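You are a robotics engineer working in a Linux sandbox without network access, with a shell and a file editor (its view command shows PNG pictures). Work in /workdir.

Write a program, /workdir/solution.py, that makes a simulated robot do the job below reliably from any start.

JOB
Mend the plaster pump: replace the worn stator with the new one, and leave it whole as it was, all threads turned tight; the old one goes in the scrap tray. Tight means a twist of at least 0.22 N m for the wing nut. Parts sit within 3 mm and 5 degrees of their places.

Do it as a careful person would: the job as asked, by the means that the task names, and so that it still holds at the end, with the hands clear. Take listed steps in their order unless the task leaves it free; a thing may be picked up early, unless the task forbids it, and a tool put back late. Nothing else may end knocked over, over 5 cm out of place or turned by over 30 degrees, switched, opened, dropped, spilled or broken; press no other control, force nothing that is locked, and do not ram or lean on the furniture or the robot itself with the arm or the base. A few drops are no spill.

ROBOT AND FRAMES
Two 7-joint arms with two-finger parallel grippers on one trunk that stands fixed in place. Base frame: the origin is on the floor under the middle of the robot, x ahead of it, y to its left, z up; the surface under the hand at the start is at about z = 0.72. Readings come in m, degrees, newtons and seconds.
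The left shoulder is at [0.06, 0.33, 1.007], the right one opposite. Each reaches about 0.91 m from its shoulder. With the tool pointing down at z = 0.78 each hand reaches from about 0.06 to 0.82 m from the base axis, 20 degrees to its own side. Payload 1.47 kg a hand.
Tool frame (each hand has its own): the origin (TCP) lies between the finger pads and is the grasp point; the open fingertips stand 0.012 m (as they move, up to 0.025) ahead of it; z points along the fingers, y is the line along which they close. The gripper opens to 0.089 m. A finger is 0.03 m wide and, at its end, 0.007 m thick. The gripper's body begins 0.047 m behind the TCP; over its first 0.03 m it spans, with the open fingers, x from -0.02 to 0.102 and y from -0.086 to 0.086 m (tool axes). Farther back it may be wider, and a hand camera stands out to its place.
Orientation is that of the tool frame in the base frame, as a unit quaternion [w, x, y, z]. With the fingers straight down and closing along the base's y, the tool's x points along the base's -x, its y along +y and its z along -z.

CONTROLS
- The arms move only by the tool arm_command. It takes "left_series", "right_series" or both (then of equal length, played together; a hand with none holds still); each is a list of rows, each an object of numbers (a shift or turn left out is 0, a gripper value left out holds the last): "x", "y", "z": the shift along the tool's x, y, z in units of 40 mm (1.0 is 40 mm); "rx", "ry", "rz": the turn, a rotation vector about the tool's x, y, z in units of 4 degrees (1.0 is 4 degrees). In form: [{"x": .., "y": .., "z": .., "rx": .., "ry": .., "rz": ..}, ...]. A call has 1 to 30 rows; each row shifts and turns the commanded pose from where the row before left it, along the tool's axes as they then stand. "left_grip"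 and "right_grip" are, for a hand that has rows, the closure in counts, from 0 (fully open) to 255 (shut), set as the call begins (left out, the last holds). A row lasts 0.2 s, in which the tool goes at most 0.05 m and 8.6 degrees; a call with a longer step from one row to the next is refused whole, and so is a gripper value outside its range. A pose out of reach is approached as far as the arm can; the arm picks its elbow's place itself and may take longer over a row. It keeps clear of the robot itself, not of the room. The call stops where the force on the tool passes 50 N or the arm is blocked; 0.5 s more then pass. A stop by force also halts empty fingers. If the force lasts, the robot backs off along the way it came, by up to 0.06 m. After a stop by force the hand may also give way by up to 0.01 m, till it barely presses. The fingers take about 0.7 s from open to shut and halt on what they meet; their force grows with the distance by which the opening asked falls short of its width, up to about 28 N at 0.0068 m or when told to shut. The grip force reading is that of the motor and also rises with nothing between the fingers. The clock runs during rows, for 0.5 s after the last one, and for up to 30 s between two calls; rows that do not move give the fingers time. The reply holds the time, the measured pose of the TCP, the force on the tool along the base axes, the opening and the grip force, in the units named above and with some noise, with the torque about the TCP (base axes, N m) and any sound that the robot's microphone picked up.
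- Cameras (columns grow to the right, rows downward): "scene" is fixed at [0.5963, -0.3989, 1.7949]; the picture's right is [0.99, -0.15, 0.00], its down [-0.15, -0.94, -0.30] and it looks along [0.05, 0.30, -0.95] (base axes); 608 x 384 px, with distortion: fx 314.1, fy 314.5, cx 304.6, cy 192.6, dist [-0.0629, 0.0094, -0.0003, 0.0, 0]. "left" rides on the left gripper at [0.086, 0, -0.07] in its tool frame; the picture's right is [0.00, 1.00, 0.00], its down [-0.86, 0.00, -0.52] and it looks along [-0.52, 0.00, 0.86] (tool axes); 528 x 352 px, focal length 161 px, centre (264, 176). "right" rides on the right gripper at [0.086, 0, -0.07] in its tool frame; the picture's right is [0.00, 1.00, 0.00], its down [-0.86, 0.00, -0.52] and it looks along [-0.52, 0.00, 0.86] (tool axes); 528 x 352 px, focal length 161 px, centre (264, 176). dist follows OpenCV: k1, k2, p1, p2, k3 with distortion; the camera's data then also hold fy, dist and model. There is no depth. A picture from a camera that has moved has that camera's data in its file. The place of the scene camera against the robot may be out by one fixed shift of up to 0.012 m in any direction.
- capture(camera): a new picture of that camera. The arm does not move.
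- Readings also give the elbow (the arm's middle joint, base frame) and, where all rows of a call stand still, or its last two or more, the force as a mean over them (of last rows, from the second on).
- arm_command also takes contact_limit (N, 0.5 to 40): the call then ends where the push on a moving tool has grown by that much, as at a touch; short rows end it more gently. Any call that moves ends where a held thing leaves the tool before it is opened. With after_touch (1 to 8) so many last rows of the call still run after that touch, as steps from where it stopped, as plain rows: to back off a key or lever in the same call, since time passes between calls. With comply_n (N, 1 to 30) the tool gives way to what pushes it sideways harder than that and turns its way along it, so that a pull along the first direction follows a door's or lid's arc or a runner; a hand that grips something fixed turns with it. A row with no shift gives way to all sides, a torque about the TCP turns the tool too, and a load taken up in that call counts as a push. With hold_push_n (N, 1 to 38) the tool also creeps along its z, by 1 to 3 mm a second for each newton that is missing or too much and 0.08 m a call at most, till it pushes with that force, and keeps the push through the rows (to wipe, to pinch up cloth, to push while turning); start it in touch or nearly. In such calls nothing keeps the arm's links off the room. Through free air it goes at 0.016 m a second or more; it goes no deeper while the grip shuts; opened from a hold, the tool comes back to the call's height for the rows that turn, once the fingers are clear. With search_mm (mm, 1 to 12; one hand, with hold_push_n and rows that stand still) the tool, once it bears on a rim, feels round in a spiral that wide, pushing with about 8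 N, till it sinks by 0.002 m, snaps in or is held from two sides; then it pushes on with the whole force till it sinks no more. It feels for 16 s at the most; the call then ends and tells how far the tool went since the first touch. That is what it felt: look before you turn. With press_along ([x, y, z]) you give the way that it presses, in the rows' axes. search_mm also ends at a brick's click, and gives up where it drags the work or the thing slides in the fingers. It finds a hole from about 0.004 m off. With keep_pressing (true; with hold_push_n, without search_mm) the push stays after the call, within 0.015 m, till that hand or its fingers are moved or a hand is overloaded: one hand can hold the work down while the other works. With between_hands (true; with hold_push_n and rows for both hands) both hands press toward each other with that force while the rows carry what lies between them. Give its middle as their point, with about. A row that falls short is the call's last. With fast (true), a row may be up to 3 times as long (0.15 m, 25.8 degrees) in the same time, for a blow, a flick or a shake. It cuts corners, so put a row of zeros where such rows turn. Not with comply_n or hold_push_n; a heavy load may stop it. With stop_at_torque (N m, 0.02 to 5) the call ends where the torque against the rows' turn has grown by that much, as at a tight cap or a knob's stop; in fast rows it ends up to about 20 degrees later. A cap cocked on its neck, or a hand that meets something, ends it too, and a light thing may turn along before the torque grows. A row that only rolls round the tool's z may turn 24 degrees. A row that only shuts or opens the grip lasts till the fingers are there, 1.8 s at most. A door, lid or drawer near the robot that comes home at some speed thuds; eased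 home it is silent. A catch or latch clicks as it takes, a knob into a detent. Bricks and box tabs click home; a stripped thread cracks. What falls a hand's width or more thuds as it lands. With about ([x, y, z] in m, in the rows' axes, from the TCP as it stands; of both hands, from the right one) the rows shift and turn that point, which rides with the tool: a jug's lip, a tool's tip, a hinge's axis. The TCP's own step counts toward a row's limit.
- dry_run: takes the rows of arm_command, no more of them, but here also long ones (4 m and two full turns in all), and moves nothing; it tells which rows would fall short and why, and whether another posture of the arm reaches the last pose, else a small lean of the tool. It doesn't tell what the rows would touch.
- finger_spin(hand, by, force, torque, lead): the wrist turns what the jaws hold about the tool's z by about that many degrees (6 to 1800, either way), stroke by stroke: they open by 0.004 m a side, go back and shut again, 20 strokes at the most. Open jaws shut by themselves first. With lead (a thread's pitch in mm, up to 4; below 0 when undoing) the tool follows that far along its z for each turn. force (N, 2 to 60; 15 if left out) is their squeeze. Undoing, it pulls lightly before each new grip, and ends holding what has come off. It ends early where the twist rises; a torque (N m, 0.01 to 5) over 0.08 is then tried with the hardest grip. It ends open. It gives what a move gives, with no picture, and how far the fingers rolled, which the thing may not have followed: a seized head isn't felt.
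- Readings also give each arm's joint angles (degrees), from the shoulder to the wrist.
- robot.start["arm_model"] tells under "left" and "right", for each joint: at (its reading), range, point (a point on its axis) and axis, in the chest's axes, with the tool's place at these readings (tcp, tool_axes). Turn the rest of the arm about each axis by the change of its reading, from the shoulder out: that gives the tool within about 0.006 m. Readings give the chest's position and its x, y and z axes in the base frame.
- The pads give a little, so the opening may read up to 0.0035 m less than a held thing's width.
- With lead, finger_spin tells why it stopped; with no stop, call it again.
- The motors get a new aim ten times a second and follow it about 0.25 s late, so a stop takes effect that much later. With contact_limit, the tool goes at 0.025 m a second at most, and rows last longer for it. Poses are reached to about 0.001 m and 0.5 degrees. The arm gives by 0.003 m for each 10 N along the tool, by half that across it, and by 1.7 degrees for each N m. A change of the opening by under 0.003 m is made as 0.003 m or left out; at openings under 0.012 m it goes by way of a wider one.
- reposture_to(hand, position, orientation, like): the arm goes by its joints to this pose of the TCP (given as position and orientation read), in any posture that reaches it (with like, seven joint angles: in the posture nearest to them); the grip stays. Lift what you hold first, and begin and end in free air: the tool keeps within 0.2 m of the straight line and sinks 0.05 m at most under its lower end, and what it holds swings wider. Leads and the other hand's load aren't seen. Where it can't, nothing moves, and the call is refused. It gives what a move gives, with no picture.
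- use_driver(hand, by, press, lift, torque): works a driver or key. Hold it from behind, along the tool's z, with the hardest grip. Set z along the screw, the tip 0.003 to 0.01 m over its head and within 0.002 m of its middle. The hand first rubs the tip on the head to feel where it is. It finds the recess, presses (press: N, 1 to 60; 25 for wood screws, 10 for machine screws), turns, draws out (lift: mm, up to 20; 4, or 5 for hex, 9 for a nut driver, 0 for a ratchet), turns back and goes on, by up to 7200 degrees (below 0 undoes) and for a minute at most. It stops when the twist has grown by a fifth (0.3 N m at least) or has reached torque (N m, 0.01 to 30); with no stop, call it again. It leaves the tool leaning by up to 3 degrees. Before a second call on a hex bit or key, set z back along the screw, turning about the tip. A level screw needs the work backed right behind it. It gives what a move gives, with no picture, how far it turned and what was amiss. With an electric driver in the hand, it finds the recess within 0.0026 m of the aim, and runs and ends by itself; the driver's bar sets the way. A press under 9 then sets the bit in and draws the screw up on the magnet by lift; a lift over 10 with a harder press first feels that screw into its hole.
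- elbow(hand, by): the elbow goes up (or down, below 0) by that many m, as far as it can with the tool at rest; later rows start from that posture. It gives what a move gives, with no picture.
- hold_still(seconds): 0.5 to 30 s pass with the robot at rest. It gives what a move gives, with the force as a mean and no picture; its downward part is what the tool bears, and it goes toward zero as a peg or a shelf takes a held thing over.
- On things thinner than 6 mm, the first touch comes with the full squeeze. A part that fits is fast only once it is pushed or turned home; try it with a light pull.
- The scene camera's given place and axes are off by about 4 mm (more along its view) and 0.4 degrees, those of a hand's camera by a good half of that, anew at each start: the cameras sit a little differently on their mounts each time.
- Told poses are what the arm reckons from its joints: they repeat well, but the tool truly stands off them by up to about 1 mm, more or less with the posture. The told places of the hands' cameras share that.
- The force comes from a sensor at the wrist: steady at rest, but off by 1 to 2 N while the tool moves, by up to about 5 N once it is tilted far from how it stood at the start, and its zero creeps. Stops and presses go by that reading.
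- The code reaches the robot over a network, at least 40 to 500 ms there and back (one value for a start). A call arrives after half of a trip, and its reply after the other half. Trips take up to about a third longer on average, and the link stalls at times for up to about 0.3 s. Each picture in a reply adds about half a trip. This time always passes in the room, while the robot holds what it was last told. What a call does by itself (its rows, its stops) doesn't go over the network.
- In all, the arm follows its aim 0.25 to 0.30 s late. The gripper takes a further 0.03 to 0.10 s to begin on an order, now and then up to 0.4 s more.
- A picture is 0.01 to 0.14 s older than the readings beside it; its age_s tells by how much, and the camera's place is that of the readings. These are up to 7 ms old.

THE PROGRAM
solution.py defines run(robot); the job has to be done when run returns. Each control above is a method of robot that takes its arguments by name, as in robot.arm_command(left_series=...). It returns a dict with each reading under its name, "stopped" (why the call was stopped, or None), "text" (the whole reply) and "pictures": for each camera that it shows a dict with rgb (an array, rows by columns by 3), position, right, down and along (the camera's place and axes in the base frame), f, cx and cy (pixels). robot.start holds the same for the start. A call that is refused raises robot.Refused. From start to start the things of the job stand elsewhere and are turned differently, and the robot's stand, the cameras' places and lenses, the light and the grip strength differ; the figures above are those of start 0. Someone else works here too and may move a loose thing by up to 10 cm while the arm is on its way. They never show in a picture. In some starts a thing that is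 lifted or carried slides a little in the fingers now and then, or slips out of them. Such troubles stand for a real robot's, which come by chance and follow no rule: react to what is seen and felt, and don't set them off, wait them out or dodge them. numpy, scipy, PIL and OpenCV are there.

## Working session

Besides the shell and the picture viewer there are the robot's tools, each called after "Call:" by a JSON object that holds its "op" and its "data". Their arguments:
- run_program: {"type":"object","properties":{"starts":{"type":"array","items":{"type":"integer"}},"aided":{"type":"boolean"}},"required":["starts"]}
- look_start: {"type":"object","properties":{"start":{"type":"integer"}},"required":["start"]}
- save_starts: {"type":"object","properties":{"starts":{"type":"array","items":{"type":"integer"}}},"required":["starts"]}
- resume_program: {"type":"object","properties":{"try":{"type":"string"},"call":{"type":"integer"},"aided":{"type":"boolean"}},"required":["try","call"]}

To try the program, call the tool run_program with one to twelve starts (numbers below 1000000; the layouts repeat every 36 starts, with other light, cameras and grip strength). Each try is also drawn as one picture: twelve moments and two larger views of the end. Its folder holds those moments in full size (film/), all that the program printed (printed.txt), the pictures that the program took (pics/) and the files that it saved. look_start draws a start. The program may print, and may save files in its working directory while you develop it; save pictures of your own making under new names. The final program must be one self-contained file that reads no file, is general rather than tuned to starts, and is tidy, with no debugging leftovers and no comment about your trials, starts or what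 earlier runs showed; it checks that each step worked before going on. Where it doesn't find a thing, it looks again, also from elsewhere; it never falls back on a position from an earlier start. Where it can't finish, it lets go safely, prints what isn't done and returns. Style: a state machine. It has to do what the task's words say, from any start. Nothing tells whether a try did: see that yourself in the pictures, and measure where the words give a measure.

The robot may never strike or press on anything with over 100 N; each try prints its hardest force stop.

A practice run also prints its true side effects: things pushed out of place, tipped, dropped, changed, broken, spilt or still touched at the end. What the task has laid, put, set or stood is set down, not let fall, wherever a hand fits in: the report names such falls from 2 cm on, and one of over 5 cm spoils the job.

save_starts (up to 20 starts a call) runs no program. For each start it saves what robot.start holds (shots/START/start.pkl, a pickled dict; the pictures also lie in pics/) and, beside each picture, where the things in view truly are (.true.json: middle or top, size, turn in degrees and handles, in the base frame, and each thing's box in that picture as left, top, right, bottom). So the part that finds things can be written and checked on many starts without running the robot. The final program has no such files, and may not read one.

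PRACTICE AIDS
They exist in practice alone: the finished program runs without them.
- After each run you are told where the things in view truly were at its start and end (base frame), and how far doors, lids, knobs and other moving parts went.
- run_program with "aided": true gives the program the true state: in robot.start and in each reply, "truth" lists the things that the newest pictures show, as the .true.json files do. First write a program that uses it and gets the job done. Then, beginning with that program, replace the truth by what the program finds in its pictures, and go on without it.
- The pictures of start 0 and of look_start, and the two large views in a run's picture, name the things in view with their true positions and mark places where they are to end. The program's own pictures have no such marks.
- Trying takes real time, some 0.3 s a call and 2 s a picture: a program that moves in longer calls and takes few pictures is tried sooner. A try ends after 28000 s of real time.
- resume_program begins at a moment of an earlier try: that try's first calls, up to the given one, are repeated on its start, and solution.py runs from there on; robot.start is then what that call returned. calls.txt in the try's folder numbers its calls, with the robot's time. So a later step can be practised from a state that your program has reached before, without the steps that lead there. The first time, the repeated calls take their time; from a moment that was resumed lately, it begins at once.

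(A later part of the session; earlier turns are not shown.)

```bash
cd /workdir; ls; ls src dev runs; wc -l src/*; cat src/a_base.py src/b_view.py
```

```text
all.txt
dev
pics
runs
shots
solution.py
src
start0
dev:
__pycache__
cat.py
lib.py
mont.py
pr.py
rect.py
t_class.py
t_coarse.py
t_col.py
t_dims.py
t_fit.py
t_parts.py
t_st.py
truth.py

runs:
003_start0
004_start0
005_start0
006_start0
007_start0
008_start0
009_start0
010_start0
011_start0
012_start0
013_start0
014_start0
015_start1
015_start2
015_start23
015_start6
016_start0

src:
a_base.py
b_view.py
c_shape.py
d_find.py
e_parts.py
  101 src/a_base.py
  114 src/b_view.py
  217 src/c_shape.py
   83 src/d_find.py
   96 src/e_parts.py
  611 total
"""Mend the plaster pump: swap the worn stator for the new one and close the pump again."""
import copy
import math

import cv2
import numpy as np
from scipy import ndimage
from scipy.spatial.transform import Rotation

# ---------------------------------------------------------------- sizes (m)

BENCH = 0.72                    # height of the bench top
ROD_X = 0.058                   # tie rods, from the pump's middle
ROD_TOP = BENCH + 0.149
STATOR_R, STATOR_H = 0.025, 0.100
STATOR_SEAT = BENCH + 0.026     # underside of a fitted stator
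FLANGE_SEAT = BENCH + 0.122     # underside of the fitted flange's ring
PLATE_TOP, SPOUT_TOP = 0.014, 0.054     # above the flange's underside
PLATE_WIDTH = 0.062
NUT_SEAT = FLANGE_SEAT + PLATE_TOP
WING_THICKNESS = 0.0044
PITCH = 0.00125                 # of the rods' thread
TRAY_FLOOR = BENCH + 0.004

UP = np.array([0.0, 0.0, 1.0])


# ---------------------------------------------------------------- geometry

def turn(axis, degrees):
    """Rotation matrix about a coordinate axis ('x', 'y' or 'z')."""
    return Rotation.from_euler(axis, degrees, degrees=True).as_matrix()


def from_rotvec(vector):
    return cv2.Rodrigues(np.asarray(vector, float))[0]


def wrap(degrees, period=360.0):
    return (degrees + period / 2) % period - period / 2


def bearing(vector):
    return math.degrees(math.atan2(vector[1], vector[0]))


def at_height(point, z):
    return np.array([point[0], point[1], z])


def apart(a, b):
    """Horizontal distance."""
    return math.hypot(a[0] - b[0], a[1] - b[1])


class Pose:
    """A place and an orientation."""

    def __init__(self, p, R=None):
        self.p = np.array(p, float)
        self.R = np.eye(3) if R is None else np.array(R, float)

    @classmethod
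    def upright(cls, point, z, yaw=0.0):
        return cls(at_height(point, z), turn('z', yaw))

    def __call__(self, points):
        return np.asarray(points) @ self.R.T + self.p

    def __mul__(self, other):
        return Pose(self(other.p), self.R @ other.R)

    def inverse(self):
        return Pose(-self.R.T @ self.p, self.R.T)

    def shifted(self, shift):
        return Pose(self.p + shift, self.R)

    def lifted(self, height):
        return self.shifted(UP * height)

    def turned(self, point, axis, degrees):
        """Turned about an axis through a point."""
        R = from_rotvec(np.asarray(axis) * math.radians(degrees))
        return Pose(R @ (self.p - point) + point, R @ self.R)

    @property
    def yaw(self):
        return bearing(self.R[:, 0])

    @property
    def lean(self):
        """Angle between its z and the vertical, either way up."""
        return math.degrees(math.acos(min(1.0, abs(self.R[2, 2]))))


def tool_pose(point, heading, pitch=0.0):
    """Fingers down, the camera toward `heading`; with pitch the fingers swing that way too."""
    return Pose(point, turn('z', heading) @ turn('x', 180) @ turn('y', pitch))


# ---------------------------------------------------------------- pictures

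HAND_CAMERA = Pose([0.086, 0.0, -0.07], np.array([[0, 1, 0], [-0.857, 0, -0.516], [-0.516, 0, 0.857]]).T)


def fingertip(opening):
    """How far the fingertips stand ahead of the TCP."""
    return float(np.interp(opening, [0.03, 0.05, 0.062, 0.089], [0.0246, 0.0226, 0.0204, 0.012]))


class View:
    """A picture with its camera, its colour classes and its edges."""

    def __init__(self, picture, opening=None, mount=None):
        self.rgb = np.asarray(picture['rgb'], np.float32)
        self.size = np.array(self.rgb.shape[1::-1])
        self.focal = np.array([picture['f'], picture.get('fy') or picture['f']], float)
        self.centre = np.array([picture['cx'], picture['cy']], float) - 0.5
        self.dist = picture.get('dist')
        self.told = Pose(picture['position'], np.array([picture[k] for k in ('right', 'down', 'along')], float).T)
        self.remount(np.zeros(6) if mount is None else mount)
        self.usable = np.ones(self.rgb.shape[:2], np.uint8)
        if opening is not None:
            self._mask_gripper(opening)
        self._classify()
        self._tensors = {}

    def remount(self, mount):
        """Correct the told camera place by a shift and a turn in the camera's own axes."""
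        self.camera = self.told * Pose(mount[:3], from_rotvec(mount[3:]))

    def _pixels(self, local):
        depth = np.maximum(local[..., 2:], 1e-3)
        xy = local[..., :2] / depth
        if self.dist is not None:
            k1, k2, p1, p2, k3 = self.dist[:5]
            x, y = xy[..., 0], xy[..., 1]
            r2 = np.minimum(x * x + y * y, 3.0)
            radial = 1 + r2 * (k1 + r2 * (k2 + r2 * k3))
            xy = np.stack([x * radial + 2 * p1 * x * y + p2 * (r2 + 2 * x * x),
                           y * radial + 2 * p2 * x * y + p1 * (r2 + 2 * y * y)], -1)
        return xy * self.focal + self.centre

    def project(self, points):
        return self._pixels((np.asarray(points) - self.camera.p) @ self.camera.R)

    def on_plane(self, pixels, z):
        """Where the rays through these pixels meet the level plane at height z."""
        pixels = np.asarray(pixels, float).reshape(-1, 2)
        xy = (pixels - self.centre) / self.focal
        if self.dist is not None:
            xy = cv2.undistortPoints(xy[:, None], np.eye(3), np.asarray(self.dist, float))[:, 0]
        rays = np.c_[xy, np.ones(len(xy))] @ self.camera.R.T
        return self.camera.p + rays * ((z - self.camera.p[2]) / np.minimum(rays[:, 2:], -1e-3))

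    def read(self, image, pixels):
        """The image's values at the nearest pixels."""
        index = np.clip(np.rint(pixels), 0, self.size - 1).astype(np.intp)
        return image[index[..., 1], index[..., 0]]

    def sees(self, pixels):
        inside = np.all((pixels >= 2) & (pixels <= self.size - 3), axis=-1)
        return inside & (self.read(self.usable, pixels) > 0)

    def _mask_gripper(self, opening):
        half, tip = opening / 2, fingertip(opening) + 0.005
        for side in (-1, 1):
            corners = [(x, side * y, z) for x in (-0.02, 0.021)
                       for y, z in ((half - 0.004, tip), (half + 0.012, tip), (half - 0.004, -0.045),
                                    (half + 0.05, -0.025), (half + 0.06, -0.045))]
            outline = self._pixels(HAND_CAMERA.inverse()(corners)).astype(np.int32)
            cv2.fillConvexPoly(self.usable, cv2.convexHull(outline), 0)
        self.usable[int(self.centre[1] + 0.66 * self.focal[1]):] = 0

    def mask(self, prisms, margin=3):
        """A copy of the view that is blind where these prisms stand."""
        hidden = np.zeros_like(self.usable)
        for prism in prisms:
            pixels = np.clip(self.project(prism.corners), -2000, 2000)
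            cv2.fillConvexPoly(hidden, cv2.convexHull(np.rint(pixels).astype(np.int32)), 1)
        view = copy.copy(self)
        view.usable = self.usable & (1 - cv2.dilate(hidden, np.ones((2 * margin + 1,) * 2, np.uint8)))
        return view

    def _classify(self):
        """Colour classes, judged against the wood of the bench so that a colour cast drops out."""
        logs = np.log(cv2.GaussianBlur(self.rgb, (0, 0), 0.7) + 6)
        features = np.dstack([logs[..., 0] - logs[..., 1], logs[..., 1] - logs[..., 2], logs[..., 1]])
        grid = np.stack(np.meshgrid(np.arange(0.3, 1.0, 0.01), np.arange(-0.7, 0.7, 0.01), BENCH), -1)
        pixels = self.project(grid.reshape(-1, 3))
        found = self.read(features, pixels[self.sees(pixels)])
        found = found[(abs(found[:, 0] - 0.21) < 0.19) & (abs(found[:, 1] - 0.38) < 0.2) & (found[:, 2] > 4.3)]
        wood = np.median(found, axis=0) if len(found) > 30 else np.array([0.19, 0.34, 5.1])
        redder, yellower, lighter = np.moveaxis(features - wood, -1, 0)
        warmer = redder + yellower
        self.wood = (warmer > -0.17) & (abs(redder) < 0.13) & (yellower < 0.17) & (lighter > -1.6)
        self.grey = warmer < -0.22
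        self.slate = (warmer < -0.4) & (lighter < -0.15)
        self.black = (warmer < -0.1) & (lighter < -0.45) | (warmer < 0.2) & (lighter < -1.5)
        self.orange = (redder > 0.2) & (yellower > 0.12)
        self.red = (redder > 0.3) & (yellower < 0.1)
        self.brass = (yellower > 0.12) & (redder < 0.25)

    def tensor(self, blur):
        """Structure tensor (xx, xy, yy) of the colours' relative change per pixel."""
        if blur not in self._tensors:
            logs = np.log(cv2.GaussianBlur(self.rgb, (0, 0), 0.6) + 12)
            dx, dy = cv2.Sobel(logs, -1, 1, 0) / 8, cv2.Sobel(logs, -1, 0, 1) / 8
            tensor = np.dstack([(dx * dx).sum(-1), (dx * dy).sum(-1), (dy * dy).sum(-1)])
            tensor /= (tensor[..., 0] + tensor[..., 2] + 0.09 ** 2)[..., None]
            self._tensors[blur] = cv2.GaussianBlur(tensor, (0, 0), blur)
        return self._tensors[blur]
```

```bash
cd /workdir; cat src/c_shape.py src/d_find.py
```

```text
# ---------------------------------------------------------------- shapes

def circle(radius, x=0.0, corners=20):
    angles = np.arange(corners) * 2 * np.pi / corners
    return np.c_[x + radius * np.cos(angles), radius * np.sin(angles)]


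def rectangle(length, width):
    return np.array([(1, 1), (-1, 1), (-1, -1), (1, -1)]) * (length / 2, width / 2)


class Prism:
    """A convex outline drawn out from `low` to `high`; `faint` ones hide things but show no edges."""

    def __init__(self, outline, low, high, pose=None, faint=False):
        pose = pose or Pose((0, 0, 0))
        self.outline, self.low, self.high, self.pose, self.faint = outline, low, high, pose, faint
        count = len(outline)
        bottom, top = (pose(np.c_[outline, np.full(count, z)]) for z in (low, high))
        along = np.roll(bottom, -1, 0) - bottom
        up = pose.R[:, 2]
        sides = np.cross(along, up)
        sides /= np.linalg.norm(sides, axis=1, keepdims=True)
        self.corners = np.r_[bottom, top]
        self.normals = np.r_[sides, [up, -up]]
        self.offsets = np.r_[(sides * bottom).sum(1), up @ top[0], -up @ bottom[0]]
        rounded = count > 8
        self.lines = []     # (from, to, the two faces' normals, shows only as an outline)
        for i in range(count):
            j = (i + 1) % count
            self.lines += [(top[i], top[j], up, sides[i], False), (bottom[i], bottom[j], -up, sides[i], False),
                           (bottom[j], top[j], sides[i], sides[j], rounded)]

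    def placed(self, pose):
        return Prism(self.outline, self.low, self.high, pose * self.pose, self.faint)

    def blocks(self, points, eye):
        """Which of the lines from these points to the eye run through the prism."""
        start = points @ self.normals.T - self.offsets + 0.0002
        rate = (eye - points) @ self.normals.T
        with np.errstate(divide='ignore', invalid='ignore'):
            cut = -start / rate
        enter = np.where(rate < 0, cut, 0).max(1)
        leave = np.where(rate >= 0, cut, 1).min(1)
        return enter < leave

    def distance(self, points):
        """Roughly how far points lie outside (below 0: inside)."""
        return (points @ self.normals.T - self.offsets).max(-1)


class Shape:
    """Prisms, and rings (radius, x, z, facing) drawn on their level faces, as sampled edges."""

    def __init__(self, prisms, rings=(), spacing=0.003):
        self.prisms, self.rings = prisms, list(rings)
        lines = [line for prism in prisms if not prism.faint for line in prism.lines]
        for radius, x, z, facing in rings:
            ring = np.c_[circle(radius, x), np.full(20, z)]
            lines += [(a, b, UP * facing, UP * facing, False) for a, b in zip(ring, np.roll(ring, -1, 0))]
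        samples = []
        for a, b, first, second, outline_only in lines:
            length = np.linalg.norm(b - a)
            count = max(1, round(length / spacing))
            samples += [np.r_[a + (b - a) * (k + 0.5) / count, (b - a) / length, first, second, outline_only]
                        for k in range(count)]
        samples = np.array(samples)
        self.points, self.tangents, self.first, self.second = np.split(samples[:, :12], 4, axis=1)
        self.outline_only = samples[:, 12] > 0
        self.corners = np.concatenate([prism.corners for prism in prisms])

    def placed(self, pose):
        return [prism.placed(pose) for prism in self.prisms]

    def edges(self, pose, view, hiders=()):
        """The edge samples that the view should show: their indices, pixels and image normals."""
        eye = pose.inverse()(view.camera.p)
        sight = eye - self.points
        first, second = (sight * self.first).sum(1) > 0, (sight * self.second).sum(1) > 0
        index = np.flatnonzero((first ^ second) | (first & second & ~self.outline_only))
        for prism in self.prisms:
            index = index[~prism.blocks(self.points[index], eye)]
        for prism in hiders:
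            index = index[~prism.blocks(pose(self.points[index]), view.camera.p)]
        pixels = view.project(pose(self.points[index]))
        along = view.project(pose(self.points[index] + 0.001 * self.tangents[index])) - pixels
        length = np.linalg.norm(along, axis=1, keepdims=True)
        keep = view.sees(pixels) & (length[:, 0] > 0.35 * np.median(length) if len(index) else False)
        return index[keep], pixels[keep], (along[keep] / length[keep])[:, ::-1] * (1, -1)


WING = np.array([(0.005, 0.003), (0.011, 0.003), (0.0195, 0.012), (0.0195, 0.019), (0.0165, 0.023),
                 (0.012, 0.0215), (0.005, 0.012)])
NUT = Shape([Prism(circle(0.0084), 0, 0.013)]
            + [Prism(WING, -WING_THICKNESS / 2, WING_THICKNESS / 2, Pose((0, 0, 0), turn('z', yaw) @ turn('x', 90)))
               for yaw in (0, 180)],
            rings=[(0.004, 0, 0.013, 1), (0.004, 0, 0, -1)], spacing=0.0015)
FLANGE = Shape([Prism(rectangle(0.146, PLATE_WIDTH), 0.005, PLATE_TOP),
                Prism(circle(0.020), PLATE_TOP, PLATE_TOP + 0.002),
                Prism(circle(0.015), PLATE_TOP, SPOUT_TOP - 0.01, faint=True),
                Prism(circle(0.016), SPOUT_TOP - 0.01, SPOUT_TOP),
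                Prism(circle(0.029), 0, 0.005, faint=True)],
               rings=[(0.0103, 0, SPOUT_TOP, 1), (0.0045, ROD_X, PLATE_TOP, 1), (0.0045, -ROD_X, PLATE_TOP, 1)])
STATOR = Shape([Prism(circle(STATOR_R, corners=24), 0, STATOR_H)],
               rings=[(0.0215, 0, STATOR_H, 1), (0.0215, 0, 0, -1)])
TRAY = Shape([Prism(rectangle(0.004, 0.16) + (x, 0), 0, 0.035) for x in (-0.073, 0.073)]
             + [Prism(rectangle(0.15, 0.004) + (0, y), 0, 0.035) for y in (-0.078, 0.078)])
FRAME = Shape([Prism(rectangle(0.19, 0.11), 0, 0.008),
               Prism(rectangle(0.14, 0.05), 0.008, 0.026, faint=True),
               Prism(circle(0.011), 0.026, 0.115, faint=True)]
              + [Prism(circle(0.004, x, 10), 0.026, ROD_TOP - BENCH, faint=True) for x in (-ROD_X, ROD_X)])
PUMP = Shape(FRAME.prisms + FLANGE.placed(Pose(UP * (FLANGE_SEAT - BENCH)))
             + [Prism(circle(STATOR_R), 0.026, 0.122, faint=True)]
             + [Prism(rectangle(0.041, 0.017), 0, 0.023, Pose((x, 0, NUT_SEAT - BENCH)), faint=True)
                for x in (-ROD_X, ROD_X)],
             rings=[(0.0103, 0, FLANGE_SEAT - BENCH + SPOUT_TOP, 1)])


# ---------------------------------------------------------------- fitting shapes to pictures

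LEVEL = (0, 1, 5)               # a pose's freedoms: shifts along and turns about x, y, z
FREE = (0, 1, 2, 3, 4, 5)


def edge_response(view, pixels, normals, blur):
    """From -1 to 1: how well the picture's edges at these pixels run across the normals."""
    xx, xy, yy = np.moveaxis(view.read(view.tensor(blur), pixels), -1, 0)
    nx, ny = normals[..., 0], normals[..., 1]
    return ((xx - yy) * (nx * nx - ny * ny) + 4 * xy * nx * ny) * view.sees(pixels)


def sweep(shape, poses, views, reach, step, hiders=(), blur=1.5, axes=np.eye(3)):
    """Slide each pose about along the first two axes; returns each one's best (score, pose), best first."""
    line = np.arange(-round(reach / step), round(reach / step) + 1) * step
    shifts = np.array([(x, y, 0.0) for x in line for y in line]) @ axes.T
    results = []
    for pose in poses:
        total, count = np.zeros(len(shifts)), 1
        for view in views:
            index, _, normals = shape.edges(pose, view, hiders)
            thin = slice(None, None, max(1, len(index) // 90))
            points = pose(shape.points[index[thin]])
            total += edge_response(view, view.project(points + shifts[:, None]), normals[thin], blur).sum(1)
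            count += len(points)
        best = int(np.argmax(total))
        results.append((total[best] / max(count, 40), pose.shifted(shifts[best])))
    return sorted(results, key=lambda result: -result[0])


def find_edges(view, pixels, normals, reach):
    """Offsets along the normals to the nearest strong edges, and their contrasts."""
    steps = np.arange(-reach - 1, reach + 1.01, 0.25)
    tangents = normals[:, ::-1] * (1, -1)
    profile = 0
    for aside in (-0.7, 0.0, 0.7):
        spots = (pixels + aside * tangents)[:, None] + steps[:, None] * normals[:, None]
        profile = profile + cv2.remap(view.rgb, spots.astype(np.float32), None, cv2.INTER_LINEAR) / 3
    slope = np.linalg.norm(ndimage.gaussian_filter1d(profile, 2.0, axis=1, order=1), axis=-1) * 4
    slope /= profile.mean((1, 2))[:, None] + 15
    inner = slope[:, 1:-1]
    peak = (inner >= slope[:, :-2]) & (inner > slope[:, 2:]) & (abs(steps[1:-1]) <= reach)
    merit = np.where(peak, np.minimum(inner, 0.5) * np.exp(-0.5 * (steps[1:-1] / reach) ** 2), 0)
    rows, best = np.arange(len(pixels)), merit.argmax(1) + 1
    before, at, after = (slope[rows, best + k] for k in (-1, 0, 1))
    fine = np.clip(0.5 * (before - after) / np.minimum(before - 2 * at + after, -1e-9), -1, 1)
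    return steps[best] + 0.25 * fine, np.where(merit.max(1) > 0, at, 0)


def nudged(pose, change, axes):
    return Pose(pose.p + axes @ change[:3], from_rotvec(axes @ change[3:]) @ pose.R)


def refine(shape, pose, views, freedoms=LEVEL, hiders=(), mount=None, reaches=(3, 2.5, 2, 1.5), axes=np.eye(3)):
    """Pull the shape's edges onto the pictures' edges; returns the pose and the share that lie on one.

    With `mount` (changed in place) the hand camera's seat on the gripper is fitted along with it."""
    count = len(freedoms) + (0 if mount is None else 6)
    matched = 0.0
    for reach in reaches:
        normal, gradient = np.eye(count) * 1e3, np.zeros(count)
        normal[:len(freedoms), :len(freedoms)] *= np.diag([30 if k < 3 else 0.03 for k in freedoms])
        hits = []
        for view in views:
            index, pixels, normals = shape.edges(pose, view, hiders)
            if len(index) < 5:
                continue
            offsets, contrast = find_edges(view, pixels, normals, reach)
            hits.append((contrast > 0.06) & (abs(offsets) < 1.0))
            weights = np.minimum(contrast / 0.2, 1) ** 2 / (1 + (offsets / (0.35 * reach)) ** 2)
            points = shape.points[index]
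            moved = [view.project(nudged(pose, 1e-5 * np.eye(6)[k], axes)(points)) for k in freedoms]
            if mount is not None:
                for change in 1e-5 * np.eye(6):
                    view.remount(mount + change)
                    moved.append(view.project(pose(points)))
                view.remount(mount)
            jacobian = ((np.array(moved) - pixels) * normals).sum(-1).T / 1e-5
            normal += jacobian.T @ (jacobian * weights[:, None])
            gradient += jacobian.T @ (weights * offsets)
        if not hits:
            return pose, 0.0
        if mount is not None:
            prior = 4.0 / np.array([0.003] * 3 + [0.005] * 3) ** 2
            normal[-6:, -6:] += np.diag(prior)
            gradient[-6:] -= prior * mount
        step = np.linalg.solve(normal, gradient)
        change = np.zeros(6)
        change[list(freedoms)] = step[:len(freedoms)]
        pose = nudged(pose, change, axes)
        if mount is not None:
            mount += step[-6:]
            for view in views:
                view.remount(mount)
        matched = float(np.concatenate(hits).mean())
    return pose, matched


# ---------------------------------------------------------------- finding things

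class Grid:
    """A square of level cells about a point, for laying pictures over each other."""

    def __init__(self, centre, reach, cell=0.004):
        self.cell = cell
        line = np.arange(-round(reach / cell), round(reach / cell) + 1) * cell
        self.xy = np.stack(np.meshgrid(centre[0] + line, centre[1] + line, indexing='ij'), -1)

    def layers(self, views, colour, z):
        """For each view, which cells at height z show this colour class, and which it sees at all."""
        points = np.dstack([self.xy, np.full(self.xy.shape[:2], z)])
        pixels = [view.project(points) for view in views]
        seen = np.array([view.sees(p) for view, p in zip(views, pixels)])
        return np.array([view.read(getattr(view, colour), p) for view, p in zip(views, pixels)]) & seen, seen

    def share(self, views, colour, z):
        shows, seen = self.layers(views, colour, z)
        return (shows.sum(0) / (seen.sum(0) + 0.2)).astype(np.float32)

    def mean(self, image, outline, hole=None, yaw=0.0):
        """The image's mean within an outline (less a hole) set down on each cell."""
        half = int(np.linalg.norm(outline, axis=1).max() / self.cell) + 1
        kernel = np.zeros((2 * half + 1,) * 2, np.float32)
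        for polygon, value in ((outline, 1), (hole, 0)):
            if polygon is not None:
                cells = polygon @ turn('z', yaw)[:2, :2].T / self.cell + half
                cv2.fillConvexPoly(kernel, np.rint(cells[:, ::-1]).astype(np.int32), value)
        return cv2.filter2D(image, -1, kernel / kernel.sum(), borderType=cv2.BORDER_CONSTANT)

    def peaks(self, score, count, floor, spacing):
        """Up to `count` (score, cell index) of the best places that lie apart."""
        score, found = score.copy(), []
        while len(found) < count and score.max() > floor:
            index = np.unravel_index(score.argmax(), score.shape)
            found.append((float(score[index]), index))
            score[np.linalg.norm(self.xy - self.xy[index], axis=-1) < spacing] = -np.inf
        return found

    def index(self, points):
        cells = np.rint((np.asarray(points)[..., :2] - self.xy[0, 0]) / self.cell).astype(int)
        cells = np.clip(cells, 0, len(self.xy) - 1)
        return cells[..., 0], cells[..., 1]


def pump_candidates(views):
    """Rough poses of the pump, likeliest first: a grey plate over a slate one, with bench all round."""
    grid = Grid((0.6, 0.0), 0.75, 0.006)
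    base, plate = rectangle(0.19, 0.11), rectangle(0.146, PLATE_WIDTH)
    low = grid.share(views, 'grey', BENCH + 0.008) + grid.share(views, 'slate', BENCH + 0.008)
    high = grid.share(views, 'grey', NUT_SEAT)
    bare = grid.layers(views, 'wood', BENCH)[0].any(0).astype(np.float32)
    yaws = np.arange(-90, 90, 7.5)
    scores = np.array([(grid.mean(low, base, yaw=yaw) + grid.mean(high, plate, yaw=yaw))
                       * grid.mean(bare, rectangle(0.25, 0.17), base, yaw) ** 2 for yaw in yaws])
    scores *= abs(grid.xy[..., 0] - 0.6) < 0.35
    return [Pose.upright(grid.xy[index], BENCH, yaws[scores[:, index[0], index[1]].argmax()])
            for _, index in grid.peaks(scores.max(0), 3, 0.4, 0.1)]


def fit_pump(views, guess, mount):
    """The pump's pose from hand pictures at several headings, or None; fits the camera's seat too."""
    poses = [Pose.upright(guess.p, BENCH, guess.yaw + change) for change in range(-24, 25, 3)]
    pose = sweep(PUMP, poses, views, 0.036, 0.004, blur=2.0)[0][1]
    pose, matched = refine(PUMP, pose, views, mount=mount, reaches=(7, 6, 5, 4, 3, 2.5, 2, 1.5, 1.5))
    return pose if matched > 0.7 else None


def find_tray(views, near, reach):
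    """The red tray's pose, or None; part of it may be out of sight."""
    grid = Grid(near, reach + 0.12)
    red, seen = grid.layers(views, 'red', BENCH + 0.025)
    votes = ((2.0 * red - seen).sum(0) / (seen.sum(0) + 0.2)).astype(np.float32)
    outline, yaws = rectangle(0.15, 0.16), np.arange(0, 180, 6)
    inside = np.array([grid.mean(votes, outline, yaw=yaw) for yaw in yaws])
    scores = inside - 0.7 * np.array([grid.mean(votes, outline * 1.3, outline, yaw) for yaw in yaws])
    scores[inside < 0.3] = 0
    for _, index in grid.peaks(scores.max(0), 1, 0.5, 0.1):
        return Pose.upright(grid.xy[index], BENCH, yaws[scores[:, index[0], index[1]].argmax()])
    return None
```

```bash
cd /workdir; cat src/e_parts.py; cat dev/lib.py dev/cat.py
```

```text
def resting(shape, rotation):
    """The shape, so turned, lying on the plane z = 0 with its middle over the origin."""
    corners = shape.corners @ rotation.T
    middle = rotation @ (shape.corners.max(0) + shape.corners.min(0)) / 2
    return Pose((-middle[0], -middle[1], -corners[:, 2].min()), rotation)


def patches(colour, outline, heights, normal=None):
    """Points on a face (or, without a normal, on a round wall) that should show this colour."""
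    points = np.array([(x, y, z) for x, y in outline for z in heights])
    return colour, points, points * (1, 1, 0) if normal is None else np.tile(normal, (len(points), 1))


class Kind:
    """What a loose part looks like and the ways it can lie: (rotation, yaw period) each."""

    def __init__(self, shape, colours, girth, rests, paint, least):
        self.shape, self.colours, self.girth, self.paint, self.least = shape, colours, girth, paint, least
        self.rests = [(resting(shape, rotation), period) for rotation, period in rests]
        self.middle = (shape.corners.max(0) + shape.corners.min(0)) / 2

    def painted(self, pose, views, hiders):
        """The smallest share, over its colours, of the visible patches that show that colour."""
        shares = [1.0]
        for colour, points, normals in self.paint:
            hits = []
            for view in views:
                eye = pose.inverse()(view.camera.p)
                sight = eye - points
                facing = (sight * normals).sum(1) / np.linalg.norm(sight, axis=1) / np.linalg.norm(normals, axis=1)
                keep = (facing > 0.25) & view.sees(view.project(pose(points)))
                for prism in self.shape.prisms:
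                    keep &= ~prism.blocks(points, eye)
                for prism in hiders:
                    keep &= ~prism.blocks(pose(points), view.camera.p)
                hits += list(view.read(getattr(view, colour), view.project(pose(points[keep]))))
            if len(hits) > 3:
                shares.append(np.mean(hits))
        return min(shares)

    def settle(self, poses, views, reach, hiders, axes=np.eye(3)):
        """The best (quality, pose) near these poses, or None if none is good enough."""
        step = min(0.003, self.girth / 6)
        fits = []
        for _, pose in sweep(self.shape, poses, views, reach, step, hiders, axes=axes)[:3]:
            pose, matched = refine(self.shape, pose, views, hiders=hiders, axes=axes)
            score = sweep(self.shape, [pose], views, 0, step, hiders, blur=0.7)[0][0]
            if matched > 0.6 and score > self.least and self.painted(pose, views, hiders) > 0.7:
                fits.append((matched * score, pose))
        return max(fits, key=lambda fit: fit[0], default=None)

    def confirm(self, views, expected, hiders=()):
        """The part's exact pose if it lies about as expected, else None."""
        poses = [expected.turned(expected(self.middle), UP, yaw) for yaw in (0, -8, 8)]
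        fit = self.settle(poses, views, 0.012, hiders)
        return fit and fit[1]

    def held(self, view, tool, expected):
        """The part's pose between the fingers, where it can slide and swing but not much else."""
        axes = tool.R[:, [2, 0, 1]]
        poses = [expected.turned(tool.p, axes[:, 2], swing) for swing in range(-30, 31, 5)]
        fit = self.settle(poses, [view], 0.018, (), axes)
        return fit and fit[1]

    def search(self, views, near, reach, hiders=()):
        """Look for the part on the bench, however it lies; its pose or None."""
        grid = Grid(near, reach, min(0.004, self.girth / 4))
        height = BENCH + min(self.middle[2], 0.035)
        shows = sum(weight * grid.share(views, colour, height) for colour, weight in self.colours.items())
        evidence = (grid.mean(shows, circle(self.girth))
                    - 0.7 * grid.mean(shows, circle(4.5 * self.girth), circle(3 * self.girth)))
        for prism in hiders:
            evidence[prism.distance(np.dstack([grid.xy, np.full(evidence.shape, prism.corners[:, 2].mean())])) < 0] = 0
        fits = []
        for _, index in grid.peaks(evidence, 6, 0.08, 2 * self.girth):
            poses = [Pose.upright(grid.xy[index], BENCH, yaw) * rest
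                     for rest, period in self.rests for yaw in np.arange(0, period, 12)]
            fits.append(self.settle(poses, views, 1.1 * self.girth, hiders))
        fits = [fit for fit in fits if fit and all(prism.distance(fit[1](self.shape.corners)).min() > -0.003
                                                   for prism in hiders)]
        best = max(fits, key=lambda fit: fit[0], default=None)


STATOR_RESTS = [(np.eye(3), 1), (turn('y', 90), 180)]
STATOR_ENDS = [patches('black', circle(0.016, corners=8), [STATOR_H], UP),
               patches('black', circle(0.016, corners=8), [0], -UP)]
NEW_STATOR = Kind(STATOR, {'orange': 1.0, 'black': 0.4}, 0.022, STATOR_RESTS,
                  STATOR_ENDS + [patches('orange', circle(STATOR_R, corners=12), (0.02, 0.05, 0.08))], 0.5)
WORN_STATOR = Kind(STATOR, {'grey': 1.0, 'black': 1.0}, 0.022, STATOR_RESTS, STATOR_ENDS, 0.4)
OUTLET_FLANGE = Kind(FLANGE, {'grey': 1.0}, 0.028, [(np.eye(3), 180)],
                     [patches('grey', np.r_[rectangle(0.13, 0.045), rectangle(0.07, 0.045)], [PLATE_TOP], UP)],
                     0.42)
WING_NUT = Kind(NUT, {'brass': 1.0}, 0.009, [(np.eye(3), 180), (turn('x', 121), 360)], [], 0.22)


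import numpy as np, pickle, math
from scipy.spatial.transform import Rotation as Rot
def qR(q): return Rot.from_quat([q[1],q[2],q[3],q[0]]).as_matrix()
def Rq(R):
    x,y,z,w=Rot.from_matrix(R).as_quat(); return [w,x,y,z]
def Rz(d): return Rot.from_euler('z',d,degrees=True).as_matrix()
DOWN=np.diag([-1.,1,-1])
def down(yaw,pitch=0): return Rz(yaw)@DOWN@Rot.from_euler('y',pitch,degrees=True).as_matrix()
class Arm:
    def __init__(s,robot,hand):
        s.r=robot; s.h=hand; s.last=robot.start; s.n=0
        s.sync()
    def sync(s):
        s.cp=s.p.copy(); s.cR=s.R.copy()
    @property
    def p(s): return np.array(s.last[s.h+'_position'])
    @property
    def R(s): return qR(s.last[s.h+'_orientation'])
    @property
    def F(s): return np.array(s.last[s.h+'_ft_force'])
    def show(s,tag=''):
        L=s.last; h=s.h
        yaw=math.degrees(math.atan2(-s.R[1,0],-s.R[0,0]))
        print(tag,'t',L['clock'],'p',L[h+'_position'],'yaw %.1f'%yaw,'F',L[h+'_ft_force'],'T',L[h+'_torque'],'open',L[h+'_opening'],'gf',L[h+'_gripper_force'],'J',[round(j) for j in L[h+'_joint angles']],(L['stopped'] or '')[:90])
        extra=[l for l in L['text'].split('\n') if not l.startswith(('clock','left_','right_','chest')) and 'allow a turn' not in l and not l.startswith('stopped')]
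        if extra: print('    ',extra)
    def rows(s,p,R,step=0.045,ang=8.0):
        p=np.array(p,float); d=p-s.cp; rv=Rot.from_matrix(s.cR.T@R).as_rotvec()
        n=max(1,int(np.ceil(max(np.linalg.norm(d)/step,np.degrees(np.linalg.norm(rv))/ang)-1e-6)))
        out=[];Rc=s.cR;pc=s.cp.copy()
        for i in range(1,n+1):
            t=np.round(Rc.T@(s.cp+d*i/n-pc),4)
            w=np.round(np.degrees(Rot.from_matrix(Rc.T@s.cR@Rot.from_rotvec(rv*i/n).as_matrix()).as_rotvec()),1)
            pc=pc+Rc@t; Rc=Rc@Rot.from_rotvec(np.radians(w)).as_matrix()
            out.append(dict(zip(('x','y','z','rx','ry','rz'),[float(v) for v in np.r_[t/0.04,w/4]])))
        return out
    def cmd(s,rows,grip=None,**kw):
        a={s.h+'_series':rows}
        if grip is not None: a[s.h+'_grip']=int(grip)
        s.last=s.r.arm_command(**a,**kw); return s.last
    def move(s,p,R=None,step=0.045,ang=8.0,grip=None,still=0,**kw):
        R=s.cR if R is None else R
        rows=s.rows(p,R,step,ang)+[{}]*still
        for i in range(0,len(rows),30):
            s.cmd(rows[i:i+30],grip,**kw)
            if s.last['stopped']: break
        if s.last['stopped'] and 'line' in s.last['stopped']:
            u=np.array(p)-s.cp; u/=np.linalg.norm(u); s.cp=s.cp+u*(u@(s.p-s.cp))
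        elif s.last['stopped']: s.sync()
        else: s.cp=np.array(p,float); s.cR=R
        return s.last
    def grip(s,g,n=1): return s.cmd([{'x':0}]*n,g)
    def snap(s,name,cam=None):
        r=s.r.capture(camera=cam or s.h)
        pickle.dump(r,open(name+'.pkl','wb')); return r
def truth(r,name):
    return [t for t in r['truth'] if t['name']==name]

def tr(a,names=('wing nut',)):
    print('      ',[(t['name'][:6],t['centre'],t['yaw'],t['tilt']) for t in a.last['truth'] if t['name'] in names])
def roll(a,deg,dz=0,grip=None,still=0,per=22.5,**kw):
    """deg>0: counter-clockwise from above; dz: up"""
    n=int(np.ceil(abs(deg)/per))
    zz=np.diff(np.round(np.linspace(0,dz,n+1),4)); ww=np.diff(np.round(np.linspace(0,deg,n+1),1))
    rows=[{'rz':-float(w)/4,'z':-float(z)/0.04} for w,z in zip(ww,zz)]+[{}]*still
    a.cmd(rows,grip,**kw)
    if a.last['stopped']: a.sync()
    else: a.cR=Rz(deg)@a.cR; a.cp=a.cp+[0,0,dz]

class Kin:
    def __init__(s,start,hand):
        m=start['arm_model'][hand]
        s.at=np.array(m['at']); s.rng=np.array(m['range']); s.pt=np.array(m['point']); s.ax=np.array(m['axis']); s.ax/=np.linalg.norm(s.ax,axis=1)[:,None]
        s.tcp=np.array(m['tcp']); s.axes=np.array(m['tool_axes']).T
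        s.c=np.array(start['chest position']); s.cR=np.array(start['chest axes']).T
    def fk(s,q):
        R=np.eye(3); t=np.zeros(3); P=[];A=[]
        for i in range(7):
            p=R@s.pt[i]+t; a=R@s.ax[i]; P.append(s.cR@p+s.c); A.append(s.cR@a)
            Ri=Rot.from_rotvec(a*np.radians(q[i]-s.at[i])).as_matrix()
            R=Ri@R; t=Ri@(t-p)+p
        return s.cR@(R@s.tcp+t)+s.c, s.cR@R@s.axes, np.array(P), np.array(A)
    def ik(s,p,R,q0,w=0.02):
        from scipy.optimize import least_squares
        q0=np.array(q0,float)
        def f(q):
            pp,RR,_,_=s.fk(q)
            return np.r_[(pp-p)*1000,np.degrees(Rot.from_matrix(R.T@RR).as_rotvec())*3,w*(q-q0)*np.array([.2,.1,1,.1,1,.1,.1])]
        r=least_squares(f,np.clip(q0,s.rng[:,0]+2,s.rng[:,1]-2),bounds=(s.rng[:,0]+1,s.rng[:,1]-1))
        return r.x,np.linalg.norm(r.fun[:6])

def repost(a,p,R):
    k=Kin(a.r.start if 'arm_model' in a.r.start else pickle.load(open('/workdir/shots/0/start.pkl','rb')),a.h)
    az=np.degrees(np.arctan2(p[1]-k.pt[0][1],p[0]-0.06))*k.ax[0][2]
    q,e=k.ik(np.array(p),R,[az,30,0,90,0,60,0])
    a.last=a.r.reposture_to(hand=a.h,position=[float(v) for v in p],orientation=[float(v) for v in Rq(R)],like=[float(v) for v in q])
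    a.cp=np.array(p,float); a.cR=R

def unscrew(a,n,yaw0,z=0.894,quiet=True):
    a.move(n+[0,0,z],down(yaw0),grip=110)
    for k in range(24):
        a.cmd([{}]*2+[{'rz':-22.5/4,'z':-0.000625/8/0.04}]*8+([{'z':-0.003/0.04}] if k>10 else []),255)
        if k>10 or not quiet: a.show('turned %d'%k); tr(a)
        if a.last['stopped']: raise Exception(a.last['stopped'])
        z+=0.000625
        a.cp=n+[0,0,z+0.003]; a.cR=down(yaw0+180)
        if k>10 and a.F[2]>-2.2: break
        a.cmd([{'z':0.003/0.04 if k>10 else 0},{}]+[{'rz':22.5/4}]*8,110)
    a.move(a.cp+[0,0,0.02],step=0.005,contact_limit=6); a.show('lift'); tr(a)
ALL=('wing nut','outlet flange','worn stator','new stator')

def gather(robot):
    f=truth(robot.start,'outlet flange')[0]; c=np.array(f['centre'])*[1,1,0]; psi=f['yaw']
    h='left' if c[1]>0 else 'right'
    a=Arm(robot,h); sh=np.array([0.06,0.33 if h=='left' else -0.33,0])
    d=c-sh; az=np.degrees(np.arctan2(d[1],d[0])); home=az+180
    s=sh+d*min(1,0.56/np.linalg.norm(d))
    repost(a,s+[0,0,1.07],down(home)); a.show('s'); a.snap('s0')
    roll(a,-120); a.snap('s1'); roll(a,240); a.snap('s2')
    a.move(c+[0,0,0.955],down(home+120)); a.snap('c0'); a.show()
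    roll(a,-240); a.snap('c1')
    roll(a,120); a.move(c+[0,0,0.955],down(home,25)); a.snap('c2'); a.show()
    a.move(c+[0,0,0.955],down(home,-15)); a.snap('c3'); a.show()
    a.move(c+[0,0,0.955],down(home))
    return a,c,psi,home
import glob,sys
def source(): return ''.join(open(f).read() for f in sorted(glob.glob('/workdir/src/*.py')))
def load():
    import types
    open('/tmp/sol.py','w').write(source()); sys.path.insert(0,'/tmp'); import sol; return sol
```

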